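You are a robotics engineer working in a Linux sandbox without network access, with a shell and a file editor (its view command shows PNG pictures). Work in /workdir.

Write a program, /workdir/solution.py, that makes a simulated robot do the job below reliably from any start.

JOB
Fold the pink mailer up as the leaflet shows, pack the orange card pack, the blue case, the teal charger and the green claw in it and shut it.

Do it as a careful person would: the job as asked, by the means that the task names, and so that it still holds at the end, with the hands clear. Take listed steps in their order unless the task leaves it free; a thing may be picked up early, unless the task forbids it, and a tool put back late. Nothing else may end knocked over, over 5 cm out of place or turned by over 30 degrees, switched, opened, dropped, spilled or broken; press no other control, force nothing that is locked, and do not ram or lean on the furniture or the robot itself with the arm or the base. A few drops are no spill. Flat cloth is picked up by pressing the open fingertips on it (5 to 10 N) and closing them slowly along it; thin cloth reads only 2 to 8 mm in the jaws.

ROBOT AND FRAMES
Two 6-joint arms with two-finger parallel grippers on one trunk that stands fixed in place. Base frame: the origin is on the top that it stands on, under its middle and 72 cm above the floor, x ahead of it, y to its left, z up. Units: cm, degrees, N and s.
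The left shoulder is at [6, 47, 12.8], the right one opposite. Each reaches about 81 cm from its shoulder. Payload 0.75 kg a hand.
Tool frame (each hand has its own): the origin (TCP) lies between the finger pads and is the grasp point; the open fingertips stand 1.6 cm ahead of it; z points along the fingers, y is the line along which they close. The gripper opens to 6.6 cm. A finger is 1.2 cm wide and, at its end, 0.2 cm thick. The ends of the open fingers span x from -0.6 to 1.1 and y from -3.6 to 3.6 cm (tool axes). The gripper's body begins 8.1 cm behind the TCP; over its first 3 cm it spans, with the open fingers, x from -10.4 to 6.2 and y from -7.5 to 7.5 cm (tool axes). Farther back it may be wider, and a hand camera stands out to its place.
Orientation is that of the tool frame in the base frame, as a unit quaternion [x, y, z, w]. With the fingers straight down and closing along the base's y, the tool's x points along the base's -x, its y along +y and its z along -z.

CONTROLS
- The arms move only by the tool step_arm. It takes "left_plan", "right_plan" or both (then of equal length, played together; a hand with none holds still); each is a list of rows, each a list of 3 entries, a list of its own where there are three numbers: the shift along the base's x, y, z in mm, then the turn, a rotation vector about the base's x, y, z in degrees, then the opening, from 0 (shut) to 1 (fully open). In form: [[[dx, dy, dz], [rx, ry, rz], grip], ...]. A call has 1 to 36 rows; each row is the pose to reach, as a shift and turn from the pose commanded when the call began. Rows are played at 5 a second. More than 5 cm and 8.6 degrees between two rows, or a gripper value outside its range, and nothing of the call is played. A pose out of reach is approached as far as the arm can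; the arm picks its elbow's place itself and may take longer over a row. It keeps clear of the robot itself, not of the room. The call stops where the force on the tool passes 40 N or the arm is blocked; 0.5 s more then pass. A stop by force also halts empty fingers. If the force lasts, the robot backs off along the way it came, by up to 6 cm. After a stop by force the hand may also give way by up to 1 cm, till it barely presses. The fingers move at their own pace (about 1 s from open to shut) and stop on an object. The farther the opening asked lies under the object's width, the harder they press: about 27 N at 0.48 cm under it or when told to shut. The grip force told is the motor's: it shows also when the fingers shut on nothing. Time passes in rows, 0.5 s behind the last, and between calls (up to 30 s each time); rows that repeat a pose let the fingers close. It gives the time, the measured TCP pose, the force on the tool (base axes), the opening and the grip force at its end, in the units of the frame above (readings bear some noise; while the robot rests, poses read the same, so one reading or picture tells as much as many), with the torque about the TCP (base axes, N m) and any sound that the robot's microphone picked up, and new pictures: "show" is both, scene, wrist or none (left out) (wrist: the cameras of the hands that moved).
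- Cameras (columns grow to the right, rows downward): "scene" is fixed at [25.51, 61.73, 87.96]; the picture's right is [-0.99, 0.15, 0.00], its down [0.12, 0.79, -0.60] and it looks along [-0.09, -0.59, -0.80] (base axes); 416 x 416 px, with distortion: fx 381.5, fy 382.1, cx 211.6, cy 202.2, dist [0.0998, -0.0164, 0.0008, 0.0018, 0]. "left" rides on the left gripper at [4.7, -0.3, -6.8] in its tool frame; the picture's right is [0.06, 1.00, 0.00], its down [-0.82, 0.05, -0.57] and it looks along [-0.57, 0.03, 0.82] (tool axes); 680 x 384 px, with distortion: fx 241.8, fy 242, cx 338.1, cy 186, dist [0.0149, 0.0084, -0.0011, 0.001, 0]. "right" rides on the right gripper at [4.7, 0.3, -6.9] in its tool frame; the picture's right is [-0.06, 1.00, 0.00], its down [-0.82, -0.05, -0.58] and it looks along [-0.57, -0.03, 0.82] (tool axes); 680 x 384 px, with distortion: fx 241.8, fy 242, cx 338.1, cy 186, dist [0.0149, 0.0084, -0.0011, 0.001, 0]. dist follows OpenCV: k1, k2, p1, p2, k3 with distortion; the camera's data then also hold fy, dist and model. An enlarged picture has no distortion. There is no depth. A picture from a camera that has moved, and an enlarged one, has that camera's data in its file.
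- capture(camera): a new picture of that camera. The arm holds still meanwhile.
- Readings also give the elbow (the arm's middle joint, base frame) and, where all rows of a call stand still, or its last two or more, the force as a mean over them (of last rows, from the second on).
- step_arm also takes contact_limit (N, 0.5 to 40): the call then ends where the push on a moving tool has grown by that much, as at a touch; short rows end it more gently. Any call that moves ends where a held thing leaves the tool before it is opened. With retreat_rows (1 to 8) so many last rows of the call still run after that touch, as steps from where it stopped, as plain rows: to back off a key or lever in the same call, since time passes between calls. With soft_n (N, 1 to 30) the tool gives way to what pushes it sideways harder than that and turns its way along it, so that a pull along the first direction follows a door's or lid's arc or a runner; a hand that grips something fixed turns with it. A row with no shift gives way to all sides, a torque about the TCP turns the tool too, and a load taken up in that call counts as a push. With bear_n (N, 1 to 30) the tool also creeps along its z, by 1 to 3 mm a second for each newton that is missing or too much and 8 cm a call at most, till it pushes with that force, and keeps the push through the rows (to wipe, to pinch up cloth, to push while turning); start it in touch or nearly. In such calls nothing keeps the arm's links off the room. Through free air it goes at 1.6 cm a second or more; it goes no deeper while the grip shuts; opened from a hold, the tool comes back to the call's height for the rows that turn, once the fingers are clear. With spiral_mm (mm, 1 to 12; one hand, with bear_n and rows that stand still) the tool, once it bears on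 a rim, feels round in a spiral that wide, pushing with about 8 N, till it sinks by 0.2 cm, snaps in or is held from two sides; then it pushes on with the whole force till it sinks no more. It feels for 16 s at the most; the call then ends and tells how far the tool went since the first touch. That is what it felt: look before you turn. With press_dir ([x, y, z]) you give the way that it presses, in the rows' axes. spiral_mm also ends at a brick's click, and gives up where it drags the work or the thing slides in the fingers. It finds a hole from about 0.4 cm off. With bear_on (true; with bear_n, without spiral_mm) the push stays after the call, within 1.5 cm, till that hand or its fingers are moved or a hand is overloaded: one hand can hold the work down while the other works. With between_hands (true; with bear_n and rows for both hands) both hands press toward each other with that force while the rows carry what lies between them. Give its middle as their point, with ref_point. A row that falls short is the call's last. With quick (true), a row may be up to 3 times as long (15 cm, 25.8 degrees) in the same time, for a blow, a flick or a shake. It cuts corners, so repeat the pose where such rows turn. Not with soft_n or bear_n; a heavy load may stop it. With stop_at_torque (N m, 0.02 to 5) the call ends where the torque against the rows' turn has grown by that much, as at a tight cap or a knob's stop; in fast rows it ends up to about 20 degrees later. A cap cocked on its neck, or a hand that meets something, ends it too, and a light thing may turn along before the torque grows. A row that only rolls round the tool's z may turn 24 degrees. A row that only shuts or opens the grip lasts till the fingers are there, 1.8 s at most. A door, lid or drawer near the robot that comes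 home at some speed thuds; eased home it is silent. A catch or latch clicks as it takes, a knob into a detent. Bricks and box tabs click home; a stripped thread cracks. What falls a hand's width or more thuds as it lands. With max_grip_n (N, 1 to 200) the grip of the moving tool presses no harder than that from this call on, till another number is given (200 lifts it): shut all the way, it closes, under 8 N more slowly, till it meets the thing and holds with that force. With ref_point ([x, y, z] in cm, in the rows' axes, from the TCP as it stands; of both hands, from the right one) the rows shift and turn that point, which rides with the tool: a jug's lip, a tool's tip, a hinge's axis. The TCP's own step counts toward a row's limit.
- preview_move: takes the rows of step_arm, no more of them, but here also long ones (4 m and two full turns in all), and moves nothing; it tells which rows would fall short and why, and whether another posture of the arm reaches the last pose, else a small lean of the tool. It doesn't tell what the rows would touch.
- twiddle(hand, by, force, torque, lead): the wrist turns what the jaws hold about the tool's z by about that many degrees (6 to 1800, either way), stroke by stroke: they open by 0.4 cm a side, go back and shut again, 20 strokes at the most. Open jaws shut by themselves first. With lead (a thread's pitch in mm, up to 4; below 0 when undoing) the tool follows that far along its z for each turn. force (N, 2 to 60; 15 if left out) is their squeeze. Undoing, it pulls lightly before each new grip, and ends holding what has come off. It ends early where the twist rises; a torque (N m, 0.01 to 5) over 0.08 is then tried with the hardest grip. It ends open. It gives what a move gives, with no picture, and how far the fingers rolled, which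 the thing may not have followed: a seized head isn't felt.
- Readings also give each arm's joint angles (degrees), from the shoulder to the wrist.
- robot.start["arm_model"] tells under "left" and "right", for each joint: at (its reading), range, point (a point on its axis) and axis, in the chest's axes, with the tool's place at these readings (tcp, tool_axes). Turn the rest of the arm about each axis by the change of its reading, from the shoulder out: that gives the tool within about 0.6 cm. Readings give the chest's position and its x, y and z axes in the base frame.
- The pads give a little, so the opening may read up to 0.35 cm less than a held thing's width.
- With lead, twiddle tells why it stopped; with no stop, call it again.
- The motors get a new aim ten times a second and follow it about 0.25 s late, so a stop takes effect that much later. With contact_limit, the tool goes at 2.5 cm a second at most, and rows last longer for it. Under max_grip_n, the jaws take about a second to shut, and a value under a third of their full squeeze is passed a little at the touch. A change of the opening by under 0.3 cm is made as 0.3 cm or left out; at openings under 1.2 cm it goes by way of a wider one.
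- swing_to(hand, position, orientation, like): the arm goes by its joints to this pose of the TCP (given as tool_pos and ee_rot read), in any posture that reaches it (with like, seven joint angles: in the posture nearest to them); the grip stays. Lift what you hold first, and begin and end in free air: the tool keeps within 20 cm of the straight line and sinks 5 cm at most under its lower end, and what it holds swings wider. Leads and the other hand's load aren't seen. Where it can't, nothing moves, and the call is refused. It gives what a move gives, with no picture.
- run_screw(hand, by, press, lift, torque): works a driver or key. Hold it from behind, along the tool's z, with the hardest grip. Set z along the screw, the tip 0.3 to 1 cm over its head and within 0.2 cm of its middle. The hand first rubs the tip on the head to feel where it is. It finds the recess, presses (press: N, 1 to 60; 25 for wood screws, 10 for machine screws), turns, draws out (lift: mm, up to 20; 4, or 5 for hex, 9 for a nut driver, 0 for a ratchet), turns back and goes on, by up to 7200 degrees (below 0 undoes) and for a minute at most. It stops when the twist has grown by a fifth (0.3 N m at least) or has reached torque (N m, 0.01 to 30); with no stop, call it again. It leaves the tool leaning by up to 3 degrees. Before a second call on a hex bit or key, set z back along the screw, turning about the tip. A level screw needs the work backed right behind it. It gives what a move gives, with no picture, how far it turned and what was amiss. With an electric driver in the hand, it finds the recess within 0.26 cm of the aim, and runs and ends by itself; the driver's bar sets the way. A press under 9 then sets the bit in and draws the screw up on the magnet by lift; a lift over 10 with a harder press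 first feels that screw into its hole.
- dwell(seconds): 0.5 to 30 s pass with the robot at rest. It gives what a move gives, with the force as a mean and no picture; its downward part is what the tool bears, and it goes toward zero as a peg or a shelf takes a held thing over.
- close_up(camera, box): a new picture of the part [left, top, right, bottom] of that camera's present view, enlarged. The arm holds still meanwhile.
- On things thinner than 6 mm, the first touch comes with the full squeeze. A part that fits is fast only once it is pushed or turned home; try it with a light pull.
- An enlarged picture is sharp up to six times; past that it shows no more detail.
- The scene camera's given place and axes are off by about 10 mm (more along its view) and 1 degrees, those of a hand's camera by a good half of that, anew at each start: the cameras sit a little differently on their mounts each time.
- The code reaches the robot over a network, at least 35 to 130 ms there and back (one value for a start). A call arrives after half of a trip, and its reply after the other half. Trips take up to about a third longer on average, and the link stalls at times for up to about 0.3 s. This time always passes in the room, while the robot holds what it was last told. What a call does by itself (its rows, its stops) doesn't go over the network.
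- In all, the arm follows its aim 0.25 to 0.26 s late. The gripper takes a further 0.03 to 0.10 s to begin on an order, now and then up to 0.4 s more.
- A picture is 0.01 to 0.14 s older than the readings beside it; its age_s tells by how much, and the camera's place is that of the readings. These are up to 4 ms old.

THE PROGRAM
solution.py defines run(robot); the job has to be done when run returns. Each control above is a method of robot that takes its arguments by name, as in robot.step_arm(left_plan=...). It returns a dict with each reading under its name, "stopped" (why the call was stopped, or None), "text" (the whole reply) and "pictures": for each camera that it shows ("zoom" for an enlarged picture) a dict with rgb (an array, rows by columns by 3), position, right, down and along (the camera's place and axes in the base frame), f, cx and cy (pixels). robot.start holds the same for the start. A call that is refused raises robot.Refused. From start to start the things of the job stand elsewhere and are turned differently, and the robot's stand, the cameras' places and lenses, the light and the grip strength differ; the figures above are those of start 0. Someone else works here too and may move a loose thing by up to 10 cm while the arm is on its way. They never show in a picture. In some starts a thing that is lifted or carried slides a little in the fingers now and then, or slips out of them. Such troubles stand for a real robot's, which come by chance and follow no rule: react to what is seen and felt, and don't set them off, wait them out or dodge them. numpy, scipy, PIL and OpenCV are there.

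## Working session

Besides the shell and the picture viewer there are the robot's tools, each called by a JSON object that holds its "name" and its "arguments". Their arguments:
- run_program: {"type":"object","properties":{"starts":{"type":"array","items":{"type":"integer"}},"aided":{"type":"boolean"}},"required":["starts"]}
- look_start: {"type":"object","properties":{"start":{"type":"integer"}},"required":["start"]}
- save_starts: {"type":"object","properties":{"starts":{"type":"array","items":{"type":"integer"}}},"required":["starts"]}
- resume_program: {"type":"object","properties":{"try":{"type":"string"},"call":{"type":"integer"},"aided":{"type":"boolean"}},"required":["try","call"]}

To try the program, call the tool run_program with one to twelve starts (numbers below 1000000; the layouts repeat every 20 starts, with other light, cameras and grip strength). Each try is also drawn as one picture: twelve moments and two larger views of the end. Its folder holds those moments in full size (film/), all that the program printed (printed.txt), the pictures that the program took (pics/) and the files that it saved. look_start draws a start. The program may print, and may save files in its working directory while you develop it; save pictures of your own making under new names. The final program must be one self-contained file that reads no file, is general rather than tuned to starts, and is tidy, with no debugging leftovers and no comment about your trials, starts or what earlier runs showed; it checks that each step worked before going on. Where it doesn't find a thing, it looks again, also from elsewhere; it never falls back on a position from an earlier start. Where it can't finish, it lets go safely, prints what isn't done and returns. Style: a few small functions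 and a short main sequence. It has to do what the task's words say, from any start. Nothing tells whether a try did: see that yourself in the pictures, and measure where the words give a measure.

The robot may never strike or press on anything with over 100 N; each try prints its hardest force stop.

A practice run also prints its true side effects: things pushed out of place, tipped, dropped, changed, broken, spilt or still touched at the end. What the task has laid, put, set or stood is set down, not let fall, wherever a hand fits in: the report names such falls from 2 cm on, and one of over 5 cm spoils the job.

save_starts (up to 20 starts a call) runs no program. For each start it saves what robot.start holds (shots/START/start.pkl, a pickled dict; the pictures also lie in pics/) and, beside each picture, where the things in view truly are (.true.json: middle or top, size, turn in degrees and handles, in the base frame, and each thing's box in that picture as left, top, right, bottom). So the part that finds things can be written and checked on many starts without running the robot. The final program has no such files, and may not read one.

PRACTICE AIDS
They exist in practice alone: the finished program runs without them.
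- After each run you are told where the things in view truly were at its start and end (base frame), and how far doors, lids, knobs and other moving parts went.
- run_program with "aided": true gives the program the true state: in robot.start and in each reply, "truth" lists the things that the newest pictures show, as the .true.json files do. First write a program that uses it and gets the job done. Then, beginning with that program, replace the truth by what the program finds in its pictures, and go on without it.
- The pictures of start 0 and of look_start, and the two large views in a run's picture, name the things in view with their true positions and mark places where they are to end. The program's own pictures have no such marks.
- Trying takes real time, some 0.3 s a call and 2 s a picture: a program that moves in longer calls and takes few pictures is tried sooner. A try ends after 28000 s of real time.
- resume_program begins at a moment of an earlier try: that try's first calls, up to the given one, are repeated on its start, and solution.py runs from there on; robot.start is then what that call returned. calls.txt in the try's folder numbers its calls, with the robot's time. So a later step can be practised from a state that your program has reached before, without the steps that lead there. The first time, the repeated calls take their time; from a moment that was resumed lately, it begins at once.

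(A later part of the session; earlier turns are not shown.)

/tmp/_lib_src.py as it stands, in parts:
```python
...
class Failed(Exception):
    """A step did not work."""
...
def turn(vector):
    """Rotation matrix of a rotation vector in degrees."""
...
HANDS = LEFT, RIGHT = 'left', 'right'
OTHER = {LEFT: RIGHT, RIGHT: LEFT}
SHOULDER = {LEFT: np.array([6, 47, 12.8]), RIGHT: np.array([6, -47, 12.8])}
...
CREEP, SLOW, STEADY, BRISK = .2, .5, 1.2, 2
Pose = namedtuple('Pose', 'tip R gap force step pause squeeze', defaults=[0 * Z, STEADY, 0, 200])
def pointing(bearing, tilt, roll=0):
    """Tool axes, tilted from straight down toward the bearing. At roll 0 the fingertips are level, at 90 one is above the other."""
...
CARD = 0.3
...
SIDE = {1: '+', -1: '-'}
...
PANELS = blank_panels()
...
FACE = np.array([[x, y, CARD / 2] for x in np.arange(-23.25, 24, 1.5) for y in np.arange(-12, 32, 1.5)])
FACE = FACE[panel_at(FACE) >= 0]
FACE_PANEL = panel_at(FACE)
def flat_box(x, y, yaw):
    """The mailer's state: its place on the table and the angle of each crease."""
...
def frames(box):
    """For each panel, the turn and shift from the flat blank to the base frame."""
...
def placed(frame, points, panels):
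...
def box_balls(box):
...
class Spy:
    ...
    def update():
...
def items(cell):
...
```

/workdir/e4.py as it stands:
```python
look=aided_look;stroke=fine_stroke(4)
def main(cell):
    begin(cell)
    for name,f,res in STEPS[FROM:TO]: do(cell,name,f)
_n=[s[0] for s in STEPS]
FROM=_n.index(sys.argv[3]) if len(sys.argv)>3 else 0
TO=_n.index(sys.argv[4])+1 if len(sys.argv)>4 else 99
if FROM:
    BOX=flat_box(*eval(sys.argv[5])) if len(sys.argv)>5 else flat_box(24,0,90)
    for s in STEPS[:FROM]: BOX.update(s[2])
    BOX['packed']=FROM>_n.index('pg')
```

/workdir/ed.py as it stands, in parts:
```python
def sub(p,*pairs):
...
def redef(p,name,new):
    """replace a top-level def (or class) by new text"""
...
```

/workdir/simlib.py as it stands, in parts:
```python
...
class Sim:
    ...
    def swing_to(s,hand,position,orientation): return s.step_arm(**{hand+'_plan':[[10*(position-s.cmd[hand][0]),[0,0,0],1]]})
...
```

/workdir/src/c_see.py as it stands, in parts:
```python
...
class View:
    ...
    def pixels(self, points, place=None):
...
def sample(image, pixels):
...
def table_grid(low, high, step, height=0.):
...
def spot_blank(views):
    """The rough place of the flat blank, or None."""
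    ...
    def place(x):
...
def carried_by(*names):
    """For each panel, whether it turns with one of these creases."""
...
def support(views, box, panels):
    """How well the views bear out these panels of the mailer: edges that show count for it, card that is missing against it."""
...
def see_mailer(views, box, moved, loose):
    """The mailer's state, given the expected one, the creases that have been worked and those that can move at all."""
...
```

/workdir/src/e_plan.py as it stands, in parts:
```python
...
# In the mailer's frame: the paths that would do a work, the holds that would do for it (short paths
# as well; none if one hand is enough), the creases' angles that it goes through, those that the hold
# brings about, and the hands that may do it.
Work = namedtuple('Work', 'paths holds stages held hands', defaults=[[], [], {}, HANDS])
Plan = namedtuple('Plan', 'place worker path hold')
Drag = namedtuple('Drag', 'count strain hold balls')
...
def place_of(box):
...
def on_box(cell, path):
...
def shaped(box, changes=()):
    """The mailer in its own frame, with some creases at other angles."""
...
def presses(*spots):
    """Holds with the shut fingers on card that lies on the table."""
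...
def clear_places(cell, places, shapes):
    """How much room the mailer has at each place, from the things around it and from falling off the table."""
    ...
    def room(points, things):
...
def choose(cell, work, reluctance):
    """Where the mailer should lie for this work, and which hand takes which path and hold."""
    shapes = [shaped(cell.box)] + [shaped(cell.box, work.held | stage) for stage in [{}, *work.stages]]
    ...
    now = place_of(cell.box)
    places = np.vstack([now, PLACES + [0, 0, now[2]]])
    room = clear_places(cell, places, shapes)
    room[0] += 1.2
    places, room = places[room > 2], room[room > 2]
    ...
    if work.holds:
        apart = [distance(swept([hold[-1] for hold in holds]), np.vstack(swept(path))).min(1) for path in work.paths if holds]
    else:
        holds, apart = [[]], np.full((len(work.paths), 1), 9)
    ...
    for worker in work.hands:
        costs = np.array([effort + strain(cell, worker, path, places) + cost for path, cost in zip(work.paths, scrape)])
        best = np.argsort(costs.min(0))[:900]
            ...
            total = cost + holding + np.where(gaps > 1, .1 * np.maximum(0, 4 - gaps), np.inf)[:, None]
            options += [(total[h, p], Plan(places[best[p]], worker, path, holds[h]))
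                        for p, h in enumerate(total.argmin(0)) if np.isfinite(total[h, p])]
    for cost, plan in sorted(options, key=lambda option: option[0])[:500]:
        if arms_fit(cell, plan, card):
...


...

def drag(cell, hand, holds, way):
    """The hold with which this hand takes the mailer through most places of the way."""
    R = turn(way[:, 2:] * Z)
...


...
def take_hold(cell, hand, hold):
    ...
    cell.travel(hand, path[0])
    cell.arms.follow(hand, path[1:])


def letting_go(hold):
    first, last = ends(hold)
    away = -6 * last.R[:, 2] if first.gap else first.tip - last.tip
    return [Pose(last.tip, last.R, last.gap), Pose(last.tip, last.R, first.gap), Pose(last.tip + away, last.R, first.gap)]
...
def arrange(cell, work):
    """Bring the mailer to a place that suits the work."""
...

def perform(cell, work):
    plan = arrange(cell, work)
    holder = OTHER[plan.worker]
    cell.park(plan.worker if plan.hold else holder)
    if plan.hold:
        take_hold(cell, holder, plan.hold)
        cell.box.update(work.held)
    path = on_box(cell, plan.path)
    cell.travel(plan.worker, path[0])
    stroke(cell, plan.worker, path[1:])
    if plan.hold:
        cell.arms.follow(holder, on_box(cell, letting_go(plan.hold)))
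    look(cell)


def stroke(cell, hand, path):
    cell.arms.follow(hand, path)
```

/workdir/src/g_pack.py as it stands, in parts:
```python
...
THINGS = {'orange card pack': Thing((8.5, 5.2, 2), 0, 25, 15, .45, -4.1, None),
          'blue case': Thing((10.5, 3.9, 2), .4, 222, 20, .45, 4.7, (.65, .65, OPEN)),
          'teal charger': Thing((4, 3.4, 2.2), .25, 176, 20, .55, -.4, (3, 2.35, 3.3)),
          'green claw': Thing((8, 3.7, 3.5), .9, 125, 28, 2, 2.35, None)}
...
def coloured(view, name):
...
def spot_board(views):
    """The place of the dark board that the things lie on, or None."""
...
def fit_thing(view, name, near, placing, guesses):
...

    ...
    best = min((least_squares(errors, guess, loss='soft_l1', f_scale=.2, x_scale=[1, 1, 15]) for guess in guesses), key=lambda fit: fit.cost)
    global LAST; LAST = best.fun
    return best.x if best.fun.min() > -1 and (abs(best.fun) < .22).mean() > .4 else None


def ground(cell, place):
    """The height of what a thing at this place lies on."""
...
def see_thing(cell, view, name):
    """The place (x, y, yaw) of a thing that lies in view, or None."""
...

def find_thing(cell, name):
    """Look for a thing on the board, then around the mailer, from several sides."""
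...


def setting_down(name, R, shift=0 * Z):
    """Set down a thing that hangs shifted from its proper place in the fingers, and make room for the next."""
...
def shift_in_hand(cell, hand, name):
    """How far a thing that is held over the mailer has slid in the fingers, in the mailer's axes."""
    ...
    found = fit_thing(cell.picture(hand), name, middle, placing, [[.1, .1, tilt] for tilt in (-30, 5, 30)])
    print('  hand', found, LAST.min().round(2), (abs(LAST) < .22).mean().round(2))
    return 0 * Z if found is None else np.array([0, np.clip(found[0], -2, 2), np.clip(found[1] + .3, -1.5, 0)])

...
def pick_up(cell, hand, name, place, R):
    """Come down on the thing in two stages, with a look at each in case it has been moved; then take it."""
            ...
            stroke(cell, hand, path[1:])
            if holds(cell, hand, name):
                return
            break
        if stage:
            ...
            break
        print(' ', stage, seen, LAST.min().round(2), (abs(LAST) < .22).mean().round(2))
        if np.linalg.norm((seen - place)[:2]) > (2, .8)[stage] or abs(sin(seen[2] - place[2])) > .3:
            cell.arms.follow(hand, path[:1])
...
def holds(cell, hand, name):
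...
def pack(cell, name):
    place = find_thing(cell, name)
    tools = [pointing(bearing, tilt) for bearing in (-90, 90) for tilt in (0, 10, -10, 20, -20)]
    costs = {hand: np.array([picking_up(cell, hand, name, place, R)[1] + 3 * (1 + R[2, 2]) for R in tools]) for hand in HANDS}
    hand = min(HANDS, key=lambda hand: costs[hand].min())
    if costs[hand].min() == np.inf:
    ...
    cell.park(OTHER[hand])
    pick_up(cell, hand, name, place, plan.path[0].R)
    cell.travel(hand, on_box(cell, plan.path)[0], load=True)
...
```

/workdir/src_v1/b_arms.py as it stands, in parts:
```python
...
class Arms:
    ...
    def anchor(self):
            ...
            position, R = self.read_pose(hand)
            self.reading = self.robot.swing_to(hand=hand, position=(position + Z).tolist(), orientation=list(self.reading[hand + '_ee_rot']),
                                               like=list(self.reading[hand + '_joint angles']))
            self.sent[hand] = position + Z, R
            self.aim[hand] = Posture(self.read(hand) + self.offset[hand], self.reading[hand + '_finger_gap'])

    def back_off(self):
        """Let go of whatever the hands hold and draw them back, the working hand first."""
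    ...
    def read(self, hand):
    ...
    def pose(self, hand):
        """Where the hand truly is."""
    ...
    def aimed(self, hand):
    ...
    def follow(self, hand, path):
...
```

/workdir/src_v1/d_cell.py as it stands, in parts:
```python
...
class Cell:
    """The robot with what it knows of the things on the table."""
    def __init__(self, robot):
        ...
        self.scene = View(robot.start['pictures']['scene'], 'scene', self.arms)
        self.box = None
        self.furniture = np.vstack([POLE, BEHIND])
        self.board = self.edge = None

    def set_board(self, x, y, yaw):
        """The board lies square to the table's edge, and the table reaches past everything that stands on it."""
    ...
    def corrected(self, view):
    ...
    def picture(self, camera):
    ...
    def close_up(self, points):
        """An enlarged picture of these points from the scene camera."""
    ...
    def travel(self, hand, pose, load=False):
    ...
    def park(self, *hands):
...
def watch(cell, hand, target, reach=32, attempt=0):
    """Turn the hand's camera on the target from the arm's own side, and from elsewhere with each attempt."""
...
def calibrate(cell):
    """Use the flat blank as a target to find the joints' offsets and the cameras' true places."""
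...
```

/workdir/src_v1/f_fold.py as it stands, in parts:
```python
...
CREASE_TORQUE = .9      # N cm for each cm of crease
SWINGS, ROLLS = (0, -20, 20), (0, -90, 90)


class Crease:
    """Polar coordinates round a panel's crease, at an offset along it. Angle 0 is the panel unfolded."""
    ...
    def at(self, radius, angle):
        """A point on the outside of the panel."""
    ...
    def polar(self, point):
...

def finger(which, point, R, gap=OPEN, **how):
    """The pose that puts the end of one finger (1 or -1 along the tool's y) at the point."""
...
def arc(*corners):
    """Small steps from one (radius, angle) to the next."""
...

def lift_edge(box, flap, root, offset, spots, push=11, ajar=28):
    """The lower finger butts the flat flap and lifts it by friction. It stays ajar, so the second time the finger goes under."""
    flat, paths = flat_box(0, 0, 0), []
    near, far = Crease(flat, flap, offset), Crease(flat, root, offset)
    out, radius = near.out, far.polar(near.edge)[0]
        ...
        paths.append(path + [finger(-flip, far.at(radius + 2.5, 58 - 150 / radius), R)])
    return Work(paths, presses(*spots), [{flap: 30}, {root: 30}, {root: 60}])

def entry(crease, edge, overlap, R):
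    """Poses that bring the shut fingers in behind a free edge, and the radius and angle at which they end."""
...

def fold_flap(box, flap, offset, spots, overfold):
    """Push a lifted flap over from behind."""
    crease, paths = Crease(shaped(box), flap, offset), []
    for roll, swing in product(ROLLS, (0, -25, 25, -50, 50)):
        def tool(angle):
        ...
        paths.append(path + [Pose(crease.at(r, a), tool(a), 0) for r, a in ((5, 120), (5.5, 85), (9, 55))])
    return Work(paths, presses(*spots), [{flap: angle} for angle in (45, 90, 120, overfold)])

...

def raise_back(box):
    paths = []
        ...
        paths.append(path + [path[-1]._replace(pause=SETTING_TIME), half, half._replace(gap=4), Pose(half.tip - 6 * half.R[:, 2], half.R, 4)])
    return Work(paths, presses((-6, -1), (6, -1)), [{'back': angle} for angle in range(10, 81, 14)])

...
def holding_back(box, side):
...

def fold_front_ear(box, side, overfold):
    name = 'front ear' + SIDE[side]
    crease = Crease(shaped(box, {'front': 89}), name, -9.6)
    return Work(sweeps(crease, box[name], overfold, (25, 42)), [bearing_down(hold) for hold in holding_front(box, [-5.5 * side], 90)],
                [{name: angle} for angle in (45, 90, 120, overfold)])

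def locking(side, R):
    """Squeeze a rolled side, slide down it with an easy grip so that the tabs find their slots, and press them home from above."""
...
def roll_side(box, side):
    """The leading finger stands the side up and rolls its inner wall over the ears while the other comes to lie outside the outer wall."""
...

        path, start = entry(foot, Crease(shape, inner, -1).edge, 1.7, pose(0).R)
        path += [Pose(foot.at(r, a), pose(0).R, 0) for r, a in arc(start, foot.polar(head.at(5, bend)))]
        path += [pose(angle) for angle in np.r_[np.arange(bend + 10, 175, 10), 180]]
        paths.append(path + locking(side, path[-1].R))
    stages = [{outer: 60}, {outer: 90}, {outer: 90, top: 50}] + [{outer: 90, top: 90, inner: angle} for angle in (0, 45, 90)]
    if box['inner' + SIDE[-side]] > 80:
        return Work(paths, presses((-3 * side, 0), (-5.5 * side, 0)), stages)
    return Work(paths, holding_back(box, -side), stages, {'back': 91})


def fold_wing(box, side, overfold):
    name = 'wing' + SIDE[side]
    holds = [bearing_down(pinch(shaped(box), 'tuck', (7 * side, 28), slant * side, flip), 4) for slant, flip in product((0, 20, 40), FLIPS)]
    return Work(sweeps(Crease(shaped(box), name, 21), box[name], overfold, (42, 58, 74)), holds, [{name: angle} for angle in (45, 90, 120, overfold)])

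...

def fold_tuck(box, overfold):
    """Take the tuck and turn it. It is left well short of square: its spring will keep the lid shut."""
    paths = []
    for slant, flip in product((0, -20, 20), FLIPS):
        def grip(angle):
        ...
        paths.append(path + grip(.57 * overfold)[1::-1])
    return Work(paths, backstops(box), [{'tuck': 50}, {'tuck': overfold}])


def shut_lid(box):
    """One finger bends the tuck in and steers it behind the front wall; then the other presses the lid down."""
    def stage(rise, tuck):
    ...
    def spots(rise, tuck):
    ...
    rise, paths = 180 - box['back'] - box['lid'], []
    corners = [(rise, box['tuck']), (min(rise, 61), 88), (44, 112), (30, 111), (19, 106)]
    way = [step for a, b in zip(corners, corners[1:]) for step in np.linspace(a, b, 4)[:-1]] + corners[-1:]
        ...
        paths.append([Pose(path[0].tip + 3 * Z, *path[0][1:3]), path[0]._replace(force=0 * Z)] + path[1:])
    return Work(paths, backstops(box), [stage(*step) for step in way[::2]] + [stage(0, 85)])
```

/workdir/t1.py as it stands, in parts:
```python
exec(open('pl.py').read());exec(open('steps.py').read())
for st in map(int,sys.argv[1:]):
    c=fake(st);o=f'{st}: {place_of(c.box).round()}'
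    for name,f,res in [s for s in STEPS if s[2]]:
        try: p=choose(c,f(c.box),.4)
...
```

```bash
cd /workdir && python3 - <<'E'
from ed import *
# ---- arms: refusals become failures
sub('src/b_arms.py',("""            self.reading = self.robot.swing_to(hand=hand, position=(position + Z).tolist(), orientation=list(self.reading[hand + '_ee_rot']),
                                               like=list(self.reading[hand + '_joint angles']))
            self.sent[hand] = position + Z, R
""","""            with suppress(self.robot.Refused):
                self.reading = self.robot.swing_to(hand=hand, position=(position + Z).tolist(), orientation=list(self.reading[hand + '_ee_rot']),
                                                   like=list(self.reading[hand + '_joint angles']))
            self.sent[hand] = position + Z, R
"""))
# ---- cell
sub('src/d_cell.py',("        self.box = None\n","""        self.box = None
        self.unsure, self.locked, self.packed = [], [], []      # creases being worked, creases that are fast, things in the mailer
        self.setbacks = 0                                       # failed attempts at the present step
"""))
open('src/d_cell.py','a').write('''

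def survey(cell):
    """Find the blank, calibrate on it and find the board."""
    cell.park(RIGHT, LEFT)
    views = [cell.picture('scene')]
    for hand, y in (RIGHT, -22), (LEFT, 0), (RIGHT, -5):
        if spot_blank(views):
            break
        watch(cell, hand, np.array([22, y, 0]))
        views.append(cell.picture(hand))
        cell.park(hand)
    cell.box = spot_blank(views)
    if not cell.box:
        raise Failed('the mailer is nowhere to be seen')
    views = [cell.corrected(view) for view in views + calibrate(cell)]
    for target in (35, 12, 0), (20, 28, 0), (40, -5, 0), None:
        if board := spot_board(views):
            return cell.set_board(*board)
        if target:
            watch(cell, LEFT, np.array(target))
            views.append(cell.picture(LEFT))
    raise Failed('the board is nowhere to be seen')


def outline_points(box, margin):
    points = box_balls(box)[:, :3]
    return np.vstack([points + margin * way for way in (X, Y, -X, -Y)])


def look(cell):
    """Bring the mailer's state up to date from all three cameras."""
    middle = np.array([cell.box['x'], cell.box['y'], 3])
    worked = placed(frames(cell.box), FACE, FACE_PANEL)[carried_by(*cell.unsure or ['floor'])[FACE_PANEL]].mean(0)
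    for attempt in range(3):
        for hand in sorted(HANDS, key=lambda hand: cell.arms.aimed(hand).tip[2]):
            with suppress(Failed):
                watch(cell, hand, (middle + worked) / 2, attempt=attempt)
        views = [cell.close_up(outline_points(cell.box, 4 + 5 * attempt)), *map(cell.picture, HANDS)]
        cell.box = see_mailer(views, cell.box, cell.unsure, [name for name in list(PANELS)[1:] if name not in cell.locked])
        if support(views, cell.box, carried_by('floor')) > 120:
            cell.unsure = []
            return
    raise Failed('the mailer cannot be made out')


def glance(cell):
    """Check with the scene camera that the mailer has stayed in its place."""
    views, whole = [cell.close_up(outline_points(cell.box, 4))], carried_by('floor')
    seen = see_mailer(views, cell.box, [], [])
    shift = abs(box_balls(seen) - box_balls(cell.box)).max()
    if shift > .6 and support(views, seen, whole) > max(support(views, cell.box, whole), 0) + 30:
        cell.box = seen
        if shift > 3:
            raise Failed('the mailer has moved')
''')
# ---- plan
sub('src/e_plan.py',("""# as well; none if one hand is enough), the creases' angles that it goes through, those that the hold
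# brings about, and the hands that may do it.
Work = namedtuple('Work', 'paths holds stages held hands', defaults=[[], [], {}, HANDS])
Plan = namedtuple('Plan', 'place worker path hold')""","""# as well; none if one hand is enough), the creases' angles that it goes through, those that it should
# leave, those that the hold brings about, and the hands that may do it.
Work = namedtuple('Work', 'paths holds stages result held hands', defaults=[[], [], {}, {}, HANDS])
Plan = namedtuple('Plan', 'cost place worker path hold')"""),
("""            options += [(total[h, p], Plan(places[best[p]], worker, path, holds[h]))
""","""            options += [Plan(total[h, p], places[best[p]], worker, path, holds[h])
"""),
("    for cost, plan in sorted(options, key=lambda option: option[0])[:500]:","    for plan in sorted(options, key=lambda plan: plan.cost)[:500]:"),
('''"""Where the mailer should lie for this work, and which hand takes which path and hold."""''','''"""Where the mailer should lie for this work, and which hand takes which path and hold. After a setback it tries other ways."""
    def whim(count):
        return cell.setbacks * random.uniform(0, .2, count)

    random = np.random.default_rng(cell.setbacks)'''),
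("PLACES + [0, 0, now[2]]])","PLACES + [*5 * whim(2), now[2]]])"),
("    room = clear_places(cell, places, shapes)\n    room[0]","    room = clear_places(cell, places, shapes) + .3 * cell.setbacks\n    room[0]"),
("in zip(work.paths, scrape)])","in zip(work.paths, scrape + whim(len(scrape)))])"),
("for hold in holds])\n        for path","for hold in holds]) + whim((len(holds), 1))\n        for path"),
("""    cell.arms.follow(hand, path[1:])


def letting_go""","""    cell.arms.follow(hand, path[1:])
    if hold[0].gap > hold[-1].gap and cell.arms.pose(hand).gap < .06:
        raise Failed('the fingers missed the card')


def letting_go"""))
redef('src/e_plan.py','perform','''
def perform(cell, work):
    plan = arrange(cell, work)
    holder, release = OTHER[plan.worker], []
    cell.park(plan.worker if plan.hold else holder)
    cell.unsure = [name for name in work.held | work.result if not name.startswith(('top', 'inner'))]
    if plan.hold:
        release = on_box(cell, letting_go(plan.hold))
        take_hold(cell, holder, plan.hold)
        cell.box.update(work.held)
    glance(cell)
    path = on_box(cell, plan.path)
    cell.travel(plan.worker, path[0])
    stroke(cell, plan.worker, path[1:])
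    cell.box.update(work.result)
    cell.arms.follow(holder, release)
    look(cell)
''')
# ---- folds
p='src/f_fold.py'
sub(p,("SWINGS, ROLLS = (0, -20, 20), (0, -90, 90)\n","""OVERFOLD = 150         # leaves a crease square
ROLLS = 0, -90, 90

# Flaps that have to be lifted off the table: the flap that they turn with, where along the crease they are lifted,
# how hard the finger butts them, spots in line with that push at which the blank is held, and more spots for the fold.
Flap = namedtuple('Flap', 'root offset push spots more_spots')
FLAPS = {'front': Flap('front', 2.5, 12, [(2.5, -1), (2.5, 2)], [(-3, 2), (7, 2)]),
         **{'back ear' + n: Flap('back ear' + n, 9.2, 9, [(2 * s, 9.2), (-3 * s, 9.2)], [(-5 * s, 1), (-5 * s, 17)]) for s, n in SIDE.items()},
         **{'inner' + n: Flap('outer' + n, 0, 11, [(0, 0), (-4 * s, 0)], []) for s, n in SIDE.items()}}
"""),
("def lift_edge(box, flap, root, offset, spots, push=11, ajar=28):","def lift_edge(box, flap, attempt):"),
("    flat, paths = flat_box(0, 0, 0), []\n","    root, offset, push, spots, _ = FLAPS[flap]\n    flat, paths, push, ajar = flat_box(0, 0, 0), [], push + 1.5 * min(attempt, 3), 28 if flap == root else 42\n"),
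("[{flap: 30}, {root: 30}, {root: 60}])","[{flap: 30}, {root: 30}, {root: 60}], {flap: 6, root: 23 if flap == root else 15})"),
("def fold_flap(box, flap, offset, spots, overfold):","def fold_flap(box, flap, attempt):"),
("    crease, paths = Crease(shaped(box), flap, offset), []\n","    _, offset, _, spots, more_spots = FLAPS[flap]\n    crease, paths, overfold = Crease(shaped(box), flap, offset), [], OVERFOLD + 2 * attempt\n"),
("    return Work(paths, presses(*spots), [{flap: angle} for angle in (45, 90, 120, overfold)])","    return Work(paths, presses(spots[1], *more_spots), [{flap: angle} for angle in (45, 90, 120, overfold)], {flap: 89})"),
("def raise_back(box):","def raise_back(box, name, attempt):"),
("[{'back': angle} for angle in range(10, 81, 14)])","[{name: angle} for angle in range(10, 81, 14)], {name: 36})"),
("""def fold_front_ear(box, side, overfold):
    name = 'front ear' + SIDE[side]
""","""def fold_front_ear(box, name, attempt):
    side, overfold = side_of(name), OVERFOLD - 3 + 3 * attempt
"""),
("                [{name: angle} for angle in (45, 90, 120, overfold)])","                [{name: angle} for angle in (45, 90, 120, overfold)], {name: 89})"),
("""def fold_wing(box, side, overfold):
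    name = 'wing' + SIDE[side]
""","""def fold_wing(box, name, attempt):
    side, overfold = side_of(name), OVERFOLD + 2 * attempt
"""),
(", holds, [{name: angle} for angle in (45, 90, 120, overfold)])",", holds,\n                [{name: angle} for angle in (45, 90, 120, overfold)], {name: 90})"),
("def fold_tuck(box, overfold):","def fold_tuck(box, name, attempt):"),
("""keep the lid shut.\"\"\"
    paths = []
""","""keep the lid shut.\"\"\"
    paths, overfold = [], 108
"""),
("[{'tuck': 50}, {'tuck': overfold}])","[{name: 50}, {name: overfold}], {name: 60})"),
("def shut_lid(box):","def shut_lid(box, name, attempt):"),
("[(rise, box['tuck']), (min(rise, 61), 88), (44, 112), (30, 111), (19, 106)]","[(min(rise, r), tuck) for r, tuck in ((rise, box['tuck']), (61, 88), (44, 112), (30, 111), (19, 106))]"),
("+ [stage(0, 85)])","+ [stage(0, 85)], stage(0, 89))"),
("""        path, start = entry(foot, Crease(shape, inner, -1).edge, 1.7, pose(0).R)
        path += [Pose(foot.at(r, a), pose(0).R, 0) for r, a in arc(start, foot.polar(head.at(5, bend)))]
""","""        if bend < 50:
            path, start = entry(foot, Crease(shape, inner, -1).edge, 1.7, pose(0).R)
            path += [Pose(foot.at(r, a), pose(0).R, 0) for r, a in arc(start, foot.polar(head.at(5, bend)))]
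        else:       # it has been rolled and has sprung open
            way = [(10, box[outer] - 6), *arc((8, box[outer] - 10), (5.5, box[outer] - 10), (5.5, 91))]
            path = [finger(-flip, foot.at(r, a), pose(0).R, 4.5) for r, a in way]
"""),
("np.arange(bend + 10, 175, 10)","np.arange(min(bend + 10, 90), 175, 10)"),
("""    if box['inner' + SIDE[-side]] > 80:
        return Work(paths, presses((-3 * side, 0), (-5.5 * side, 0)), stages)
    return Work(paths, holding_back(box, -side), stages, {'back': 91})
""","""    if is_rolled(box, -side):
        return Work(paths, presses((-3 * side, 0), (-5.5 * side, 0)), stages, stages[-1])
    return Work(paths, holding_back(box, -side), stages, stages[-1], {'back': 91})


def is_rolled(box, side):
    return box['outer' + SIDE[side]] > 80 and box['top' + SIDE[side]] + box['inner' + SIDE[side]] > 140


def fold_side(box, side, attempt):
    \"\"\"What a side needs next: to be lifted, to be rolled, or to have its tabs pressed home.\"\"\"
    if is_rolled(box, side):
        tools = [pointing(90, tilt, roll) for tilt, roll in product((12, 24, 36), (0, 180))]
        paths = [locking(side, R) for R in tools]
        return Work([[Pose(path[0].tip - away * path[0].R[:, 2], path[0].R, 4) for away in (9, 0)] + path for path in paths],
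                    result={'outer' + SIDE[side]: 90})
    if Crease(shaped(box), 'inner' + SIDE[side]).edge[2] < 2:
        return lift_edge(box, 'inner' + SIDE[side], attempt)
    return roll_side(box, side)
"""),
("def finger(which,","def side_of(name):\n    return 1 if name.endswith('+') else -1\n\n\ndef finger(which,"))
# ---- packing
p='src/g_pack.py'
redef(p,'find_thing','''
def lies_inside(cell, view, name):
    grid = table_grid((-9.5, -6), (9.6, 6.1), .25, 2) @ turn(cell.box['yaw'] * Z).T + place_of(cell.box) * [1, 1, 0]
    return sample(coloured(view, name), view.pixels(grid)).sum() * .25 ** 2 > 4


def find_thing(cell, name):
    """Look for a thing around the board and the mailer, from several sides. Gives its place, or None if it is in the mailer."""
    for attempt, share in product(range(3), (0, 1, .5)):
        target = (cell.board + share * (place_of(cell.box) - cell.board)) * [1, 1, 0]
        hand = min(HANDS, key=lambda hand: np.linalg.norm(target - SHOULDER[hand]))
        cell.park(OTHER[hand])
        watch(cell, hand, target, attempt=attempt + cell.setbacks)
        view = cell.picture(hand)
        found = see_thing(cell, view, name)
        if found is not None and ground(cell, found) != CARD:
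            return found
        if lies_inside(cell, view, name):
            return None
    raise Failed(f'the {name} is nowhere to be seen')
''')
sub(p,("""            if holds(cell, hand, name):
                return
""","""            if is_loaded(cell, hand):
                return path
"""))
redef(p,'holds','''
def is_loaded(cell, hand):
    return cell.arms.pose(hand).gap > 1.5 and cell.arms.reading[hand + '_grasp_force'] > 3


def put_back(cell, hand, path):
    """Take what the hand holds back along the path on which it was picked up."""
    now = cell.arms.aimed(hand)
    cell.arms.follow(hand, [Pose(now.tip + max(0, 11 - now.tip[2]) * Z, now.R, now.gap, step=SLOW)])
    cell.travel(hand, path[-1], load=True)
    cell.arms.follow(hand, [pose._replace(step=.3) for pose in path[:2:-1]] + path[3::-1])
''')
s=open(p).read();a=s.index("    pick_up(cell, hand, name, place, plan.path[0].R)")
s=s[:a]+'''    picked = pick_up(cell, hand, name, place, plan.path[0].R)
    try:
        cell.travel(hand, on_box(cell, plan.path)[0], load=True)
        glance(cell)
        path = on_box(cell, setting_down(name, plan.path[0].R, shift_in_hand(cell, hand, name)))
        stroke(cell, hand, path[:4])
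        if cell.arms.pose(hand).tip[2] > path[3].tip[2] + 1.5:
            raise Failed(f'the {name} does not go down in the mailer')
    except Failed:
        if is_loaded(cell, hand):
            put_back(cell, hand, picked)
        raise
    stroke(cell, hand, path[4:])
    if lies_inside(cell, cell.picture(hand), name):
        cell.packed.append(name)
    look(cell)
'''
s=s.replace("""    place = find_thing(cell, name)
""","""    place = find_thing(cell, name)
    if place is None:
        return cell.packed.append(name)
""")
s=s.replace("        print(' ', stage, seen, LAST.min().round(2), (abs(LAST) < .22).mean().round(2))\n","").replace("    print('  hand', found, LAST.min().round(2), (abs(LAST) < .22).mean().round(2))\n","").replace("    global LAST; LAST = best.fun\n","")
open(p,'w').write(s)
open('src/h_job.py','w').write('''

# ---------------------------------------------------------------- the job

def see_to(cell, step, is_done, act, tries=5):
    """Act until the step is seen to be done; after a mishap, let go and look first."""
    cell.setbacks = 0
    for attempt in range(tries):
        if is_done():
            return
        try:
            act(attempt)
        except Failed as failure:
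            print(f'{step}: {failure}')
            cell.setbacks += 1
            cell.arms.back_off()
            look(cell)
    if not is_done():
        raise Failed(f'{step} did not work')


def fold(cell, make_work, name, least):
    see_to(cell, f'folding the {name}', lambda: cell.box[name] > least, lambda attempt: perform(cell, make_work(cell.box, name, attempt)))


def easier_first(cell, make_work):
    """The two sides, beginning with the one whose work is easier from where the mailer lies."""
    def cost(side):
        with suppress(Failed):
            return choose(cell, make_work(side), .4).cost
        return np.inf

    return sorted(SIDE, key=cost)


def fold_walls(cell):
    """The back wall is turned up by an ear, so its ears are creased while it still lies flat."""
    fold(cell, lift_edge, 'front', 13)
    fold(cell, fold_flap, 'front', 83)
    for side in easier_first(cell, lambda side: lift_edge(cell.box, 'back ear' + SIDE[side], 0)):
        fold(cell, lift_edge, 'back ear' + SIDE[side], 13)
        fold(cell, fold_flap, 'back ear' + SIDE[side], 80)
    fold(cell, raise_back, 'back', 22)
    for side in easier_first(cell, lambda side: fold_front_ear(cell.box, 'front ear' + SIDE[side], 0)):
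        fold(cell, fold_front_ear, 'front ear' + SIDE[side], 78)


def lock_side(cell, side):
    clicks = cell.arms.clicks
    see_to(cell, 'locking a side', lambda: cell.arms.clicks >= clicks + 2,
           lambda attempt: perform(cell, fold_side(cell.box, side, attempt)), tries=8)
    cell.locked += [name + SIDE[side] for name in ('outer', 'top', 'inner', 'front ear', 'back ear')]
    cell.box.update(dict.fromkeys(cell.locked, 90))


def close_mailer(cell):
    for side in easier_first(cell, lambda side: fold_wing(cell.box, 'wing' + SIDE[side], 0)):
        fold(cell, fold_wing, 'wing' + SIDE[side], 84)
    fold(cell, fold_tuck, 'tuck', 45)
    fold(cell, shut_lid, 'lid', 177 - cell.box['back'])


def run(robot):
    cell, to_do = Cell(robot), ['fold the mailer', *(f'pack the {name}' for name in THINGS), 'shut the mailer']
    try:
        survey(cell)
        fold_walls(cell)
        for side in easier_first(cell, lambda side: roll_side(cell.box | {'outer' + SIDE[side]: 15}, side)):
            lock_side(cell, side)
        to_do.pop(0)
        for name in THINGS:
            see_to(cell, f'packing the {name}', lambda: name in cell.packed, lambda attempt: pack(cell, name), tries=7)
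            to_do.pop(0)
        close_mailer(cell)
    except Failed as failure:
        print(f'Stopped: {failure}. Not done: {", ".join(to_do)}.')
        cell.arms.back_off()
    for hand in HANDS:
        with suppress(Failed):
            cell.park(hand)
''')
E
cat simrun.py; wc -l simlib.py; grep -n "def \|^class " simlib.py
```

```text
"""python3 simrun.py exp.py start"""
exec(open('/workdir/lib.py').read());exec(open('/workdir/simlib.py').read())
STATE='';SIM=True;exec(open('/workdir/steps.py').read())
exec(compile(open(sys.argv[1]).read(),sys.argv[1],'exec'))
def see_thing(cell,view,name): t=cell.robot.truth[name];return np.array([*t['centre'][:2],t['yaw']+90*(name[0]=='t')])
Cell.picture=lambda s,c:None
sim=Sim(int(sys.argv[2]),globals().get('BOX'));os.chdir('/workdir/sim');t=time.time();run(sim);print('sim %.0f s in %.0f s'%(sim.d.time,time.time()-t))
if sim.film: tile([sim.film[int(i)] for i in np.unique(np.linspace(0,len(sim.film)-1,globals().get('FRAMES',15)).round())],5)
113 simlib.py
3:def _v(a): return ' '.join('%.6g'%x for x in np.ravel(a))
6:class Sim:
9:    def __init__(s,start,box=None):
13:        def mesh(name,pts,extra): meshes.append(f'<mesh name="{name}" vertex="{_v(np.array(pts)/100)}"/>');return f'<geom name="{name}" type="mesh" mesh="{name}" {extra}/>'
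14:        def cube(name,lo,hi,extra): lo,hi=np.minimum(lo,hi),np.maximum(lo,hi);return f'<geom name="{name}" type="box" pos="{_v((lo+hi)/200)}" size="{_v((hi-lo)/200)}" {extra}/>'
15:        def panel(n):
28:        def arm(h):
56:    def ik(s,h,p,R):
60:    def creases(s):
70:    def advance(s,goal,T):
87:    def truth(s):
92:    def reply(s,stopped=None):
97:    def step_arm(s,**kw):
104:    def swing_to(s,hand,position,orientation): return s.step_arm(**{hand+'_plan':[[10*(position-s.cmd[hand][0]),[0,0,0],1]]})
105:    def dwell(s,seconds): s.advance(s.d.ctrl[:12].copy(),seconds);return s.reply()
106:    def render(s,at,az,el,size,n=260):
113:    def record(s,every,*view): s.shoot=[0,every,np.array(view[0],float),*view[1:]] if every else None
```

```bash
cd /workdir; ls; wc -l src/*.py dev.py steps.py build.py simlib.py simrun.py pl.py t1.py e4.py e9.py
```

```text
an1.pkl
an1.py
an2.pkl
an2.py
an3.py
an4.py
an5.py
an6.py
an7.py
build.py
cl.sh
ctl.py
dev.py
e1.py
e2.py
e3.py
e4.py
e5.py
e6.py
e7.py
e8.py
e9.py
ed.py
ev.sh
fr.py
go.sh
kin.py
kin0.py
lib.py
lib0.py
log.pkl
marks.pkl
mont.py
pics
pl.py
rect.py
runs
see.py
sh.py
shots
show.py
sim
simlib.py
simrun.py
solution.py
src
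src_v1
start0
steps.py
t1.py
t2.py
t3.py
t4.py
t5.py
t6.py
t7.py
t8.py
v
   255 src/a_model.py
   159 src/b_arms.py
   252 src/c_see.py
   170 src/d_cell.py
   265 src/e_plan.py
   271 src/f_fold.py
   208 src/g_pack.py
    80 src/h_job.py
   105 dev.py
    11 steps.py
    13 build.py
   113 simlib.py
     8 simrun.py
    21 pl.py
     9 t1.py
    11 e4.py
    10 e9.py
  1961 total
```

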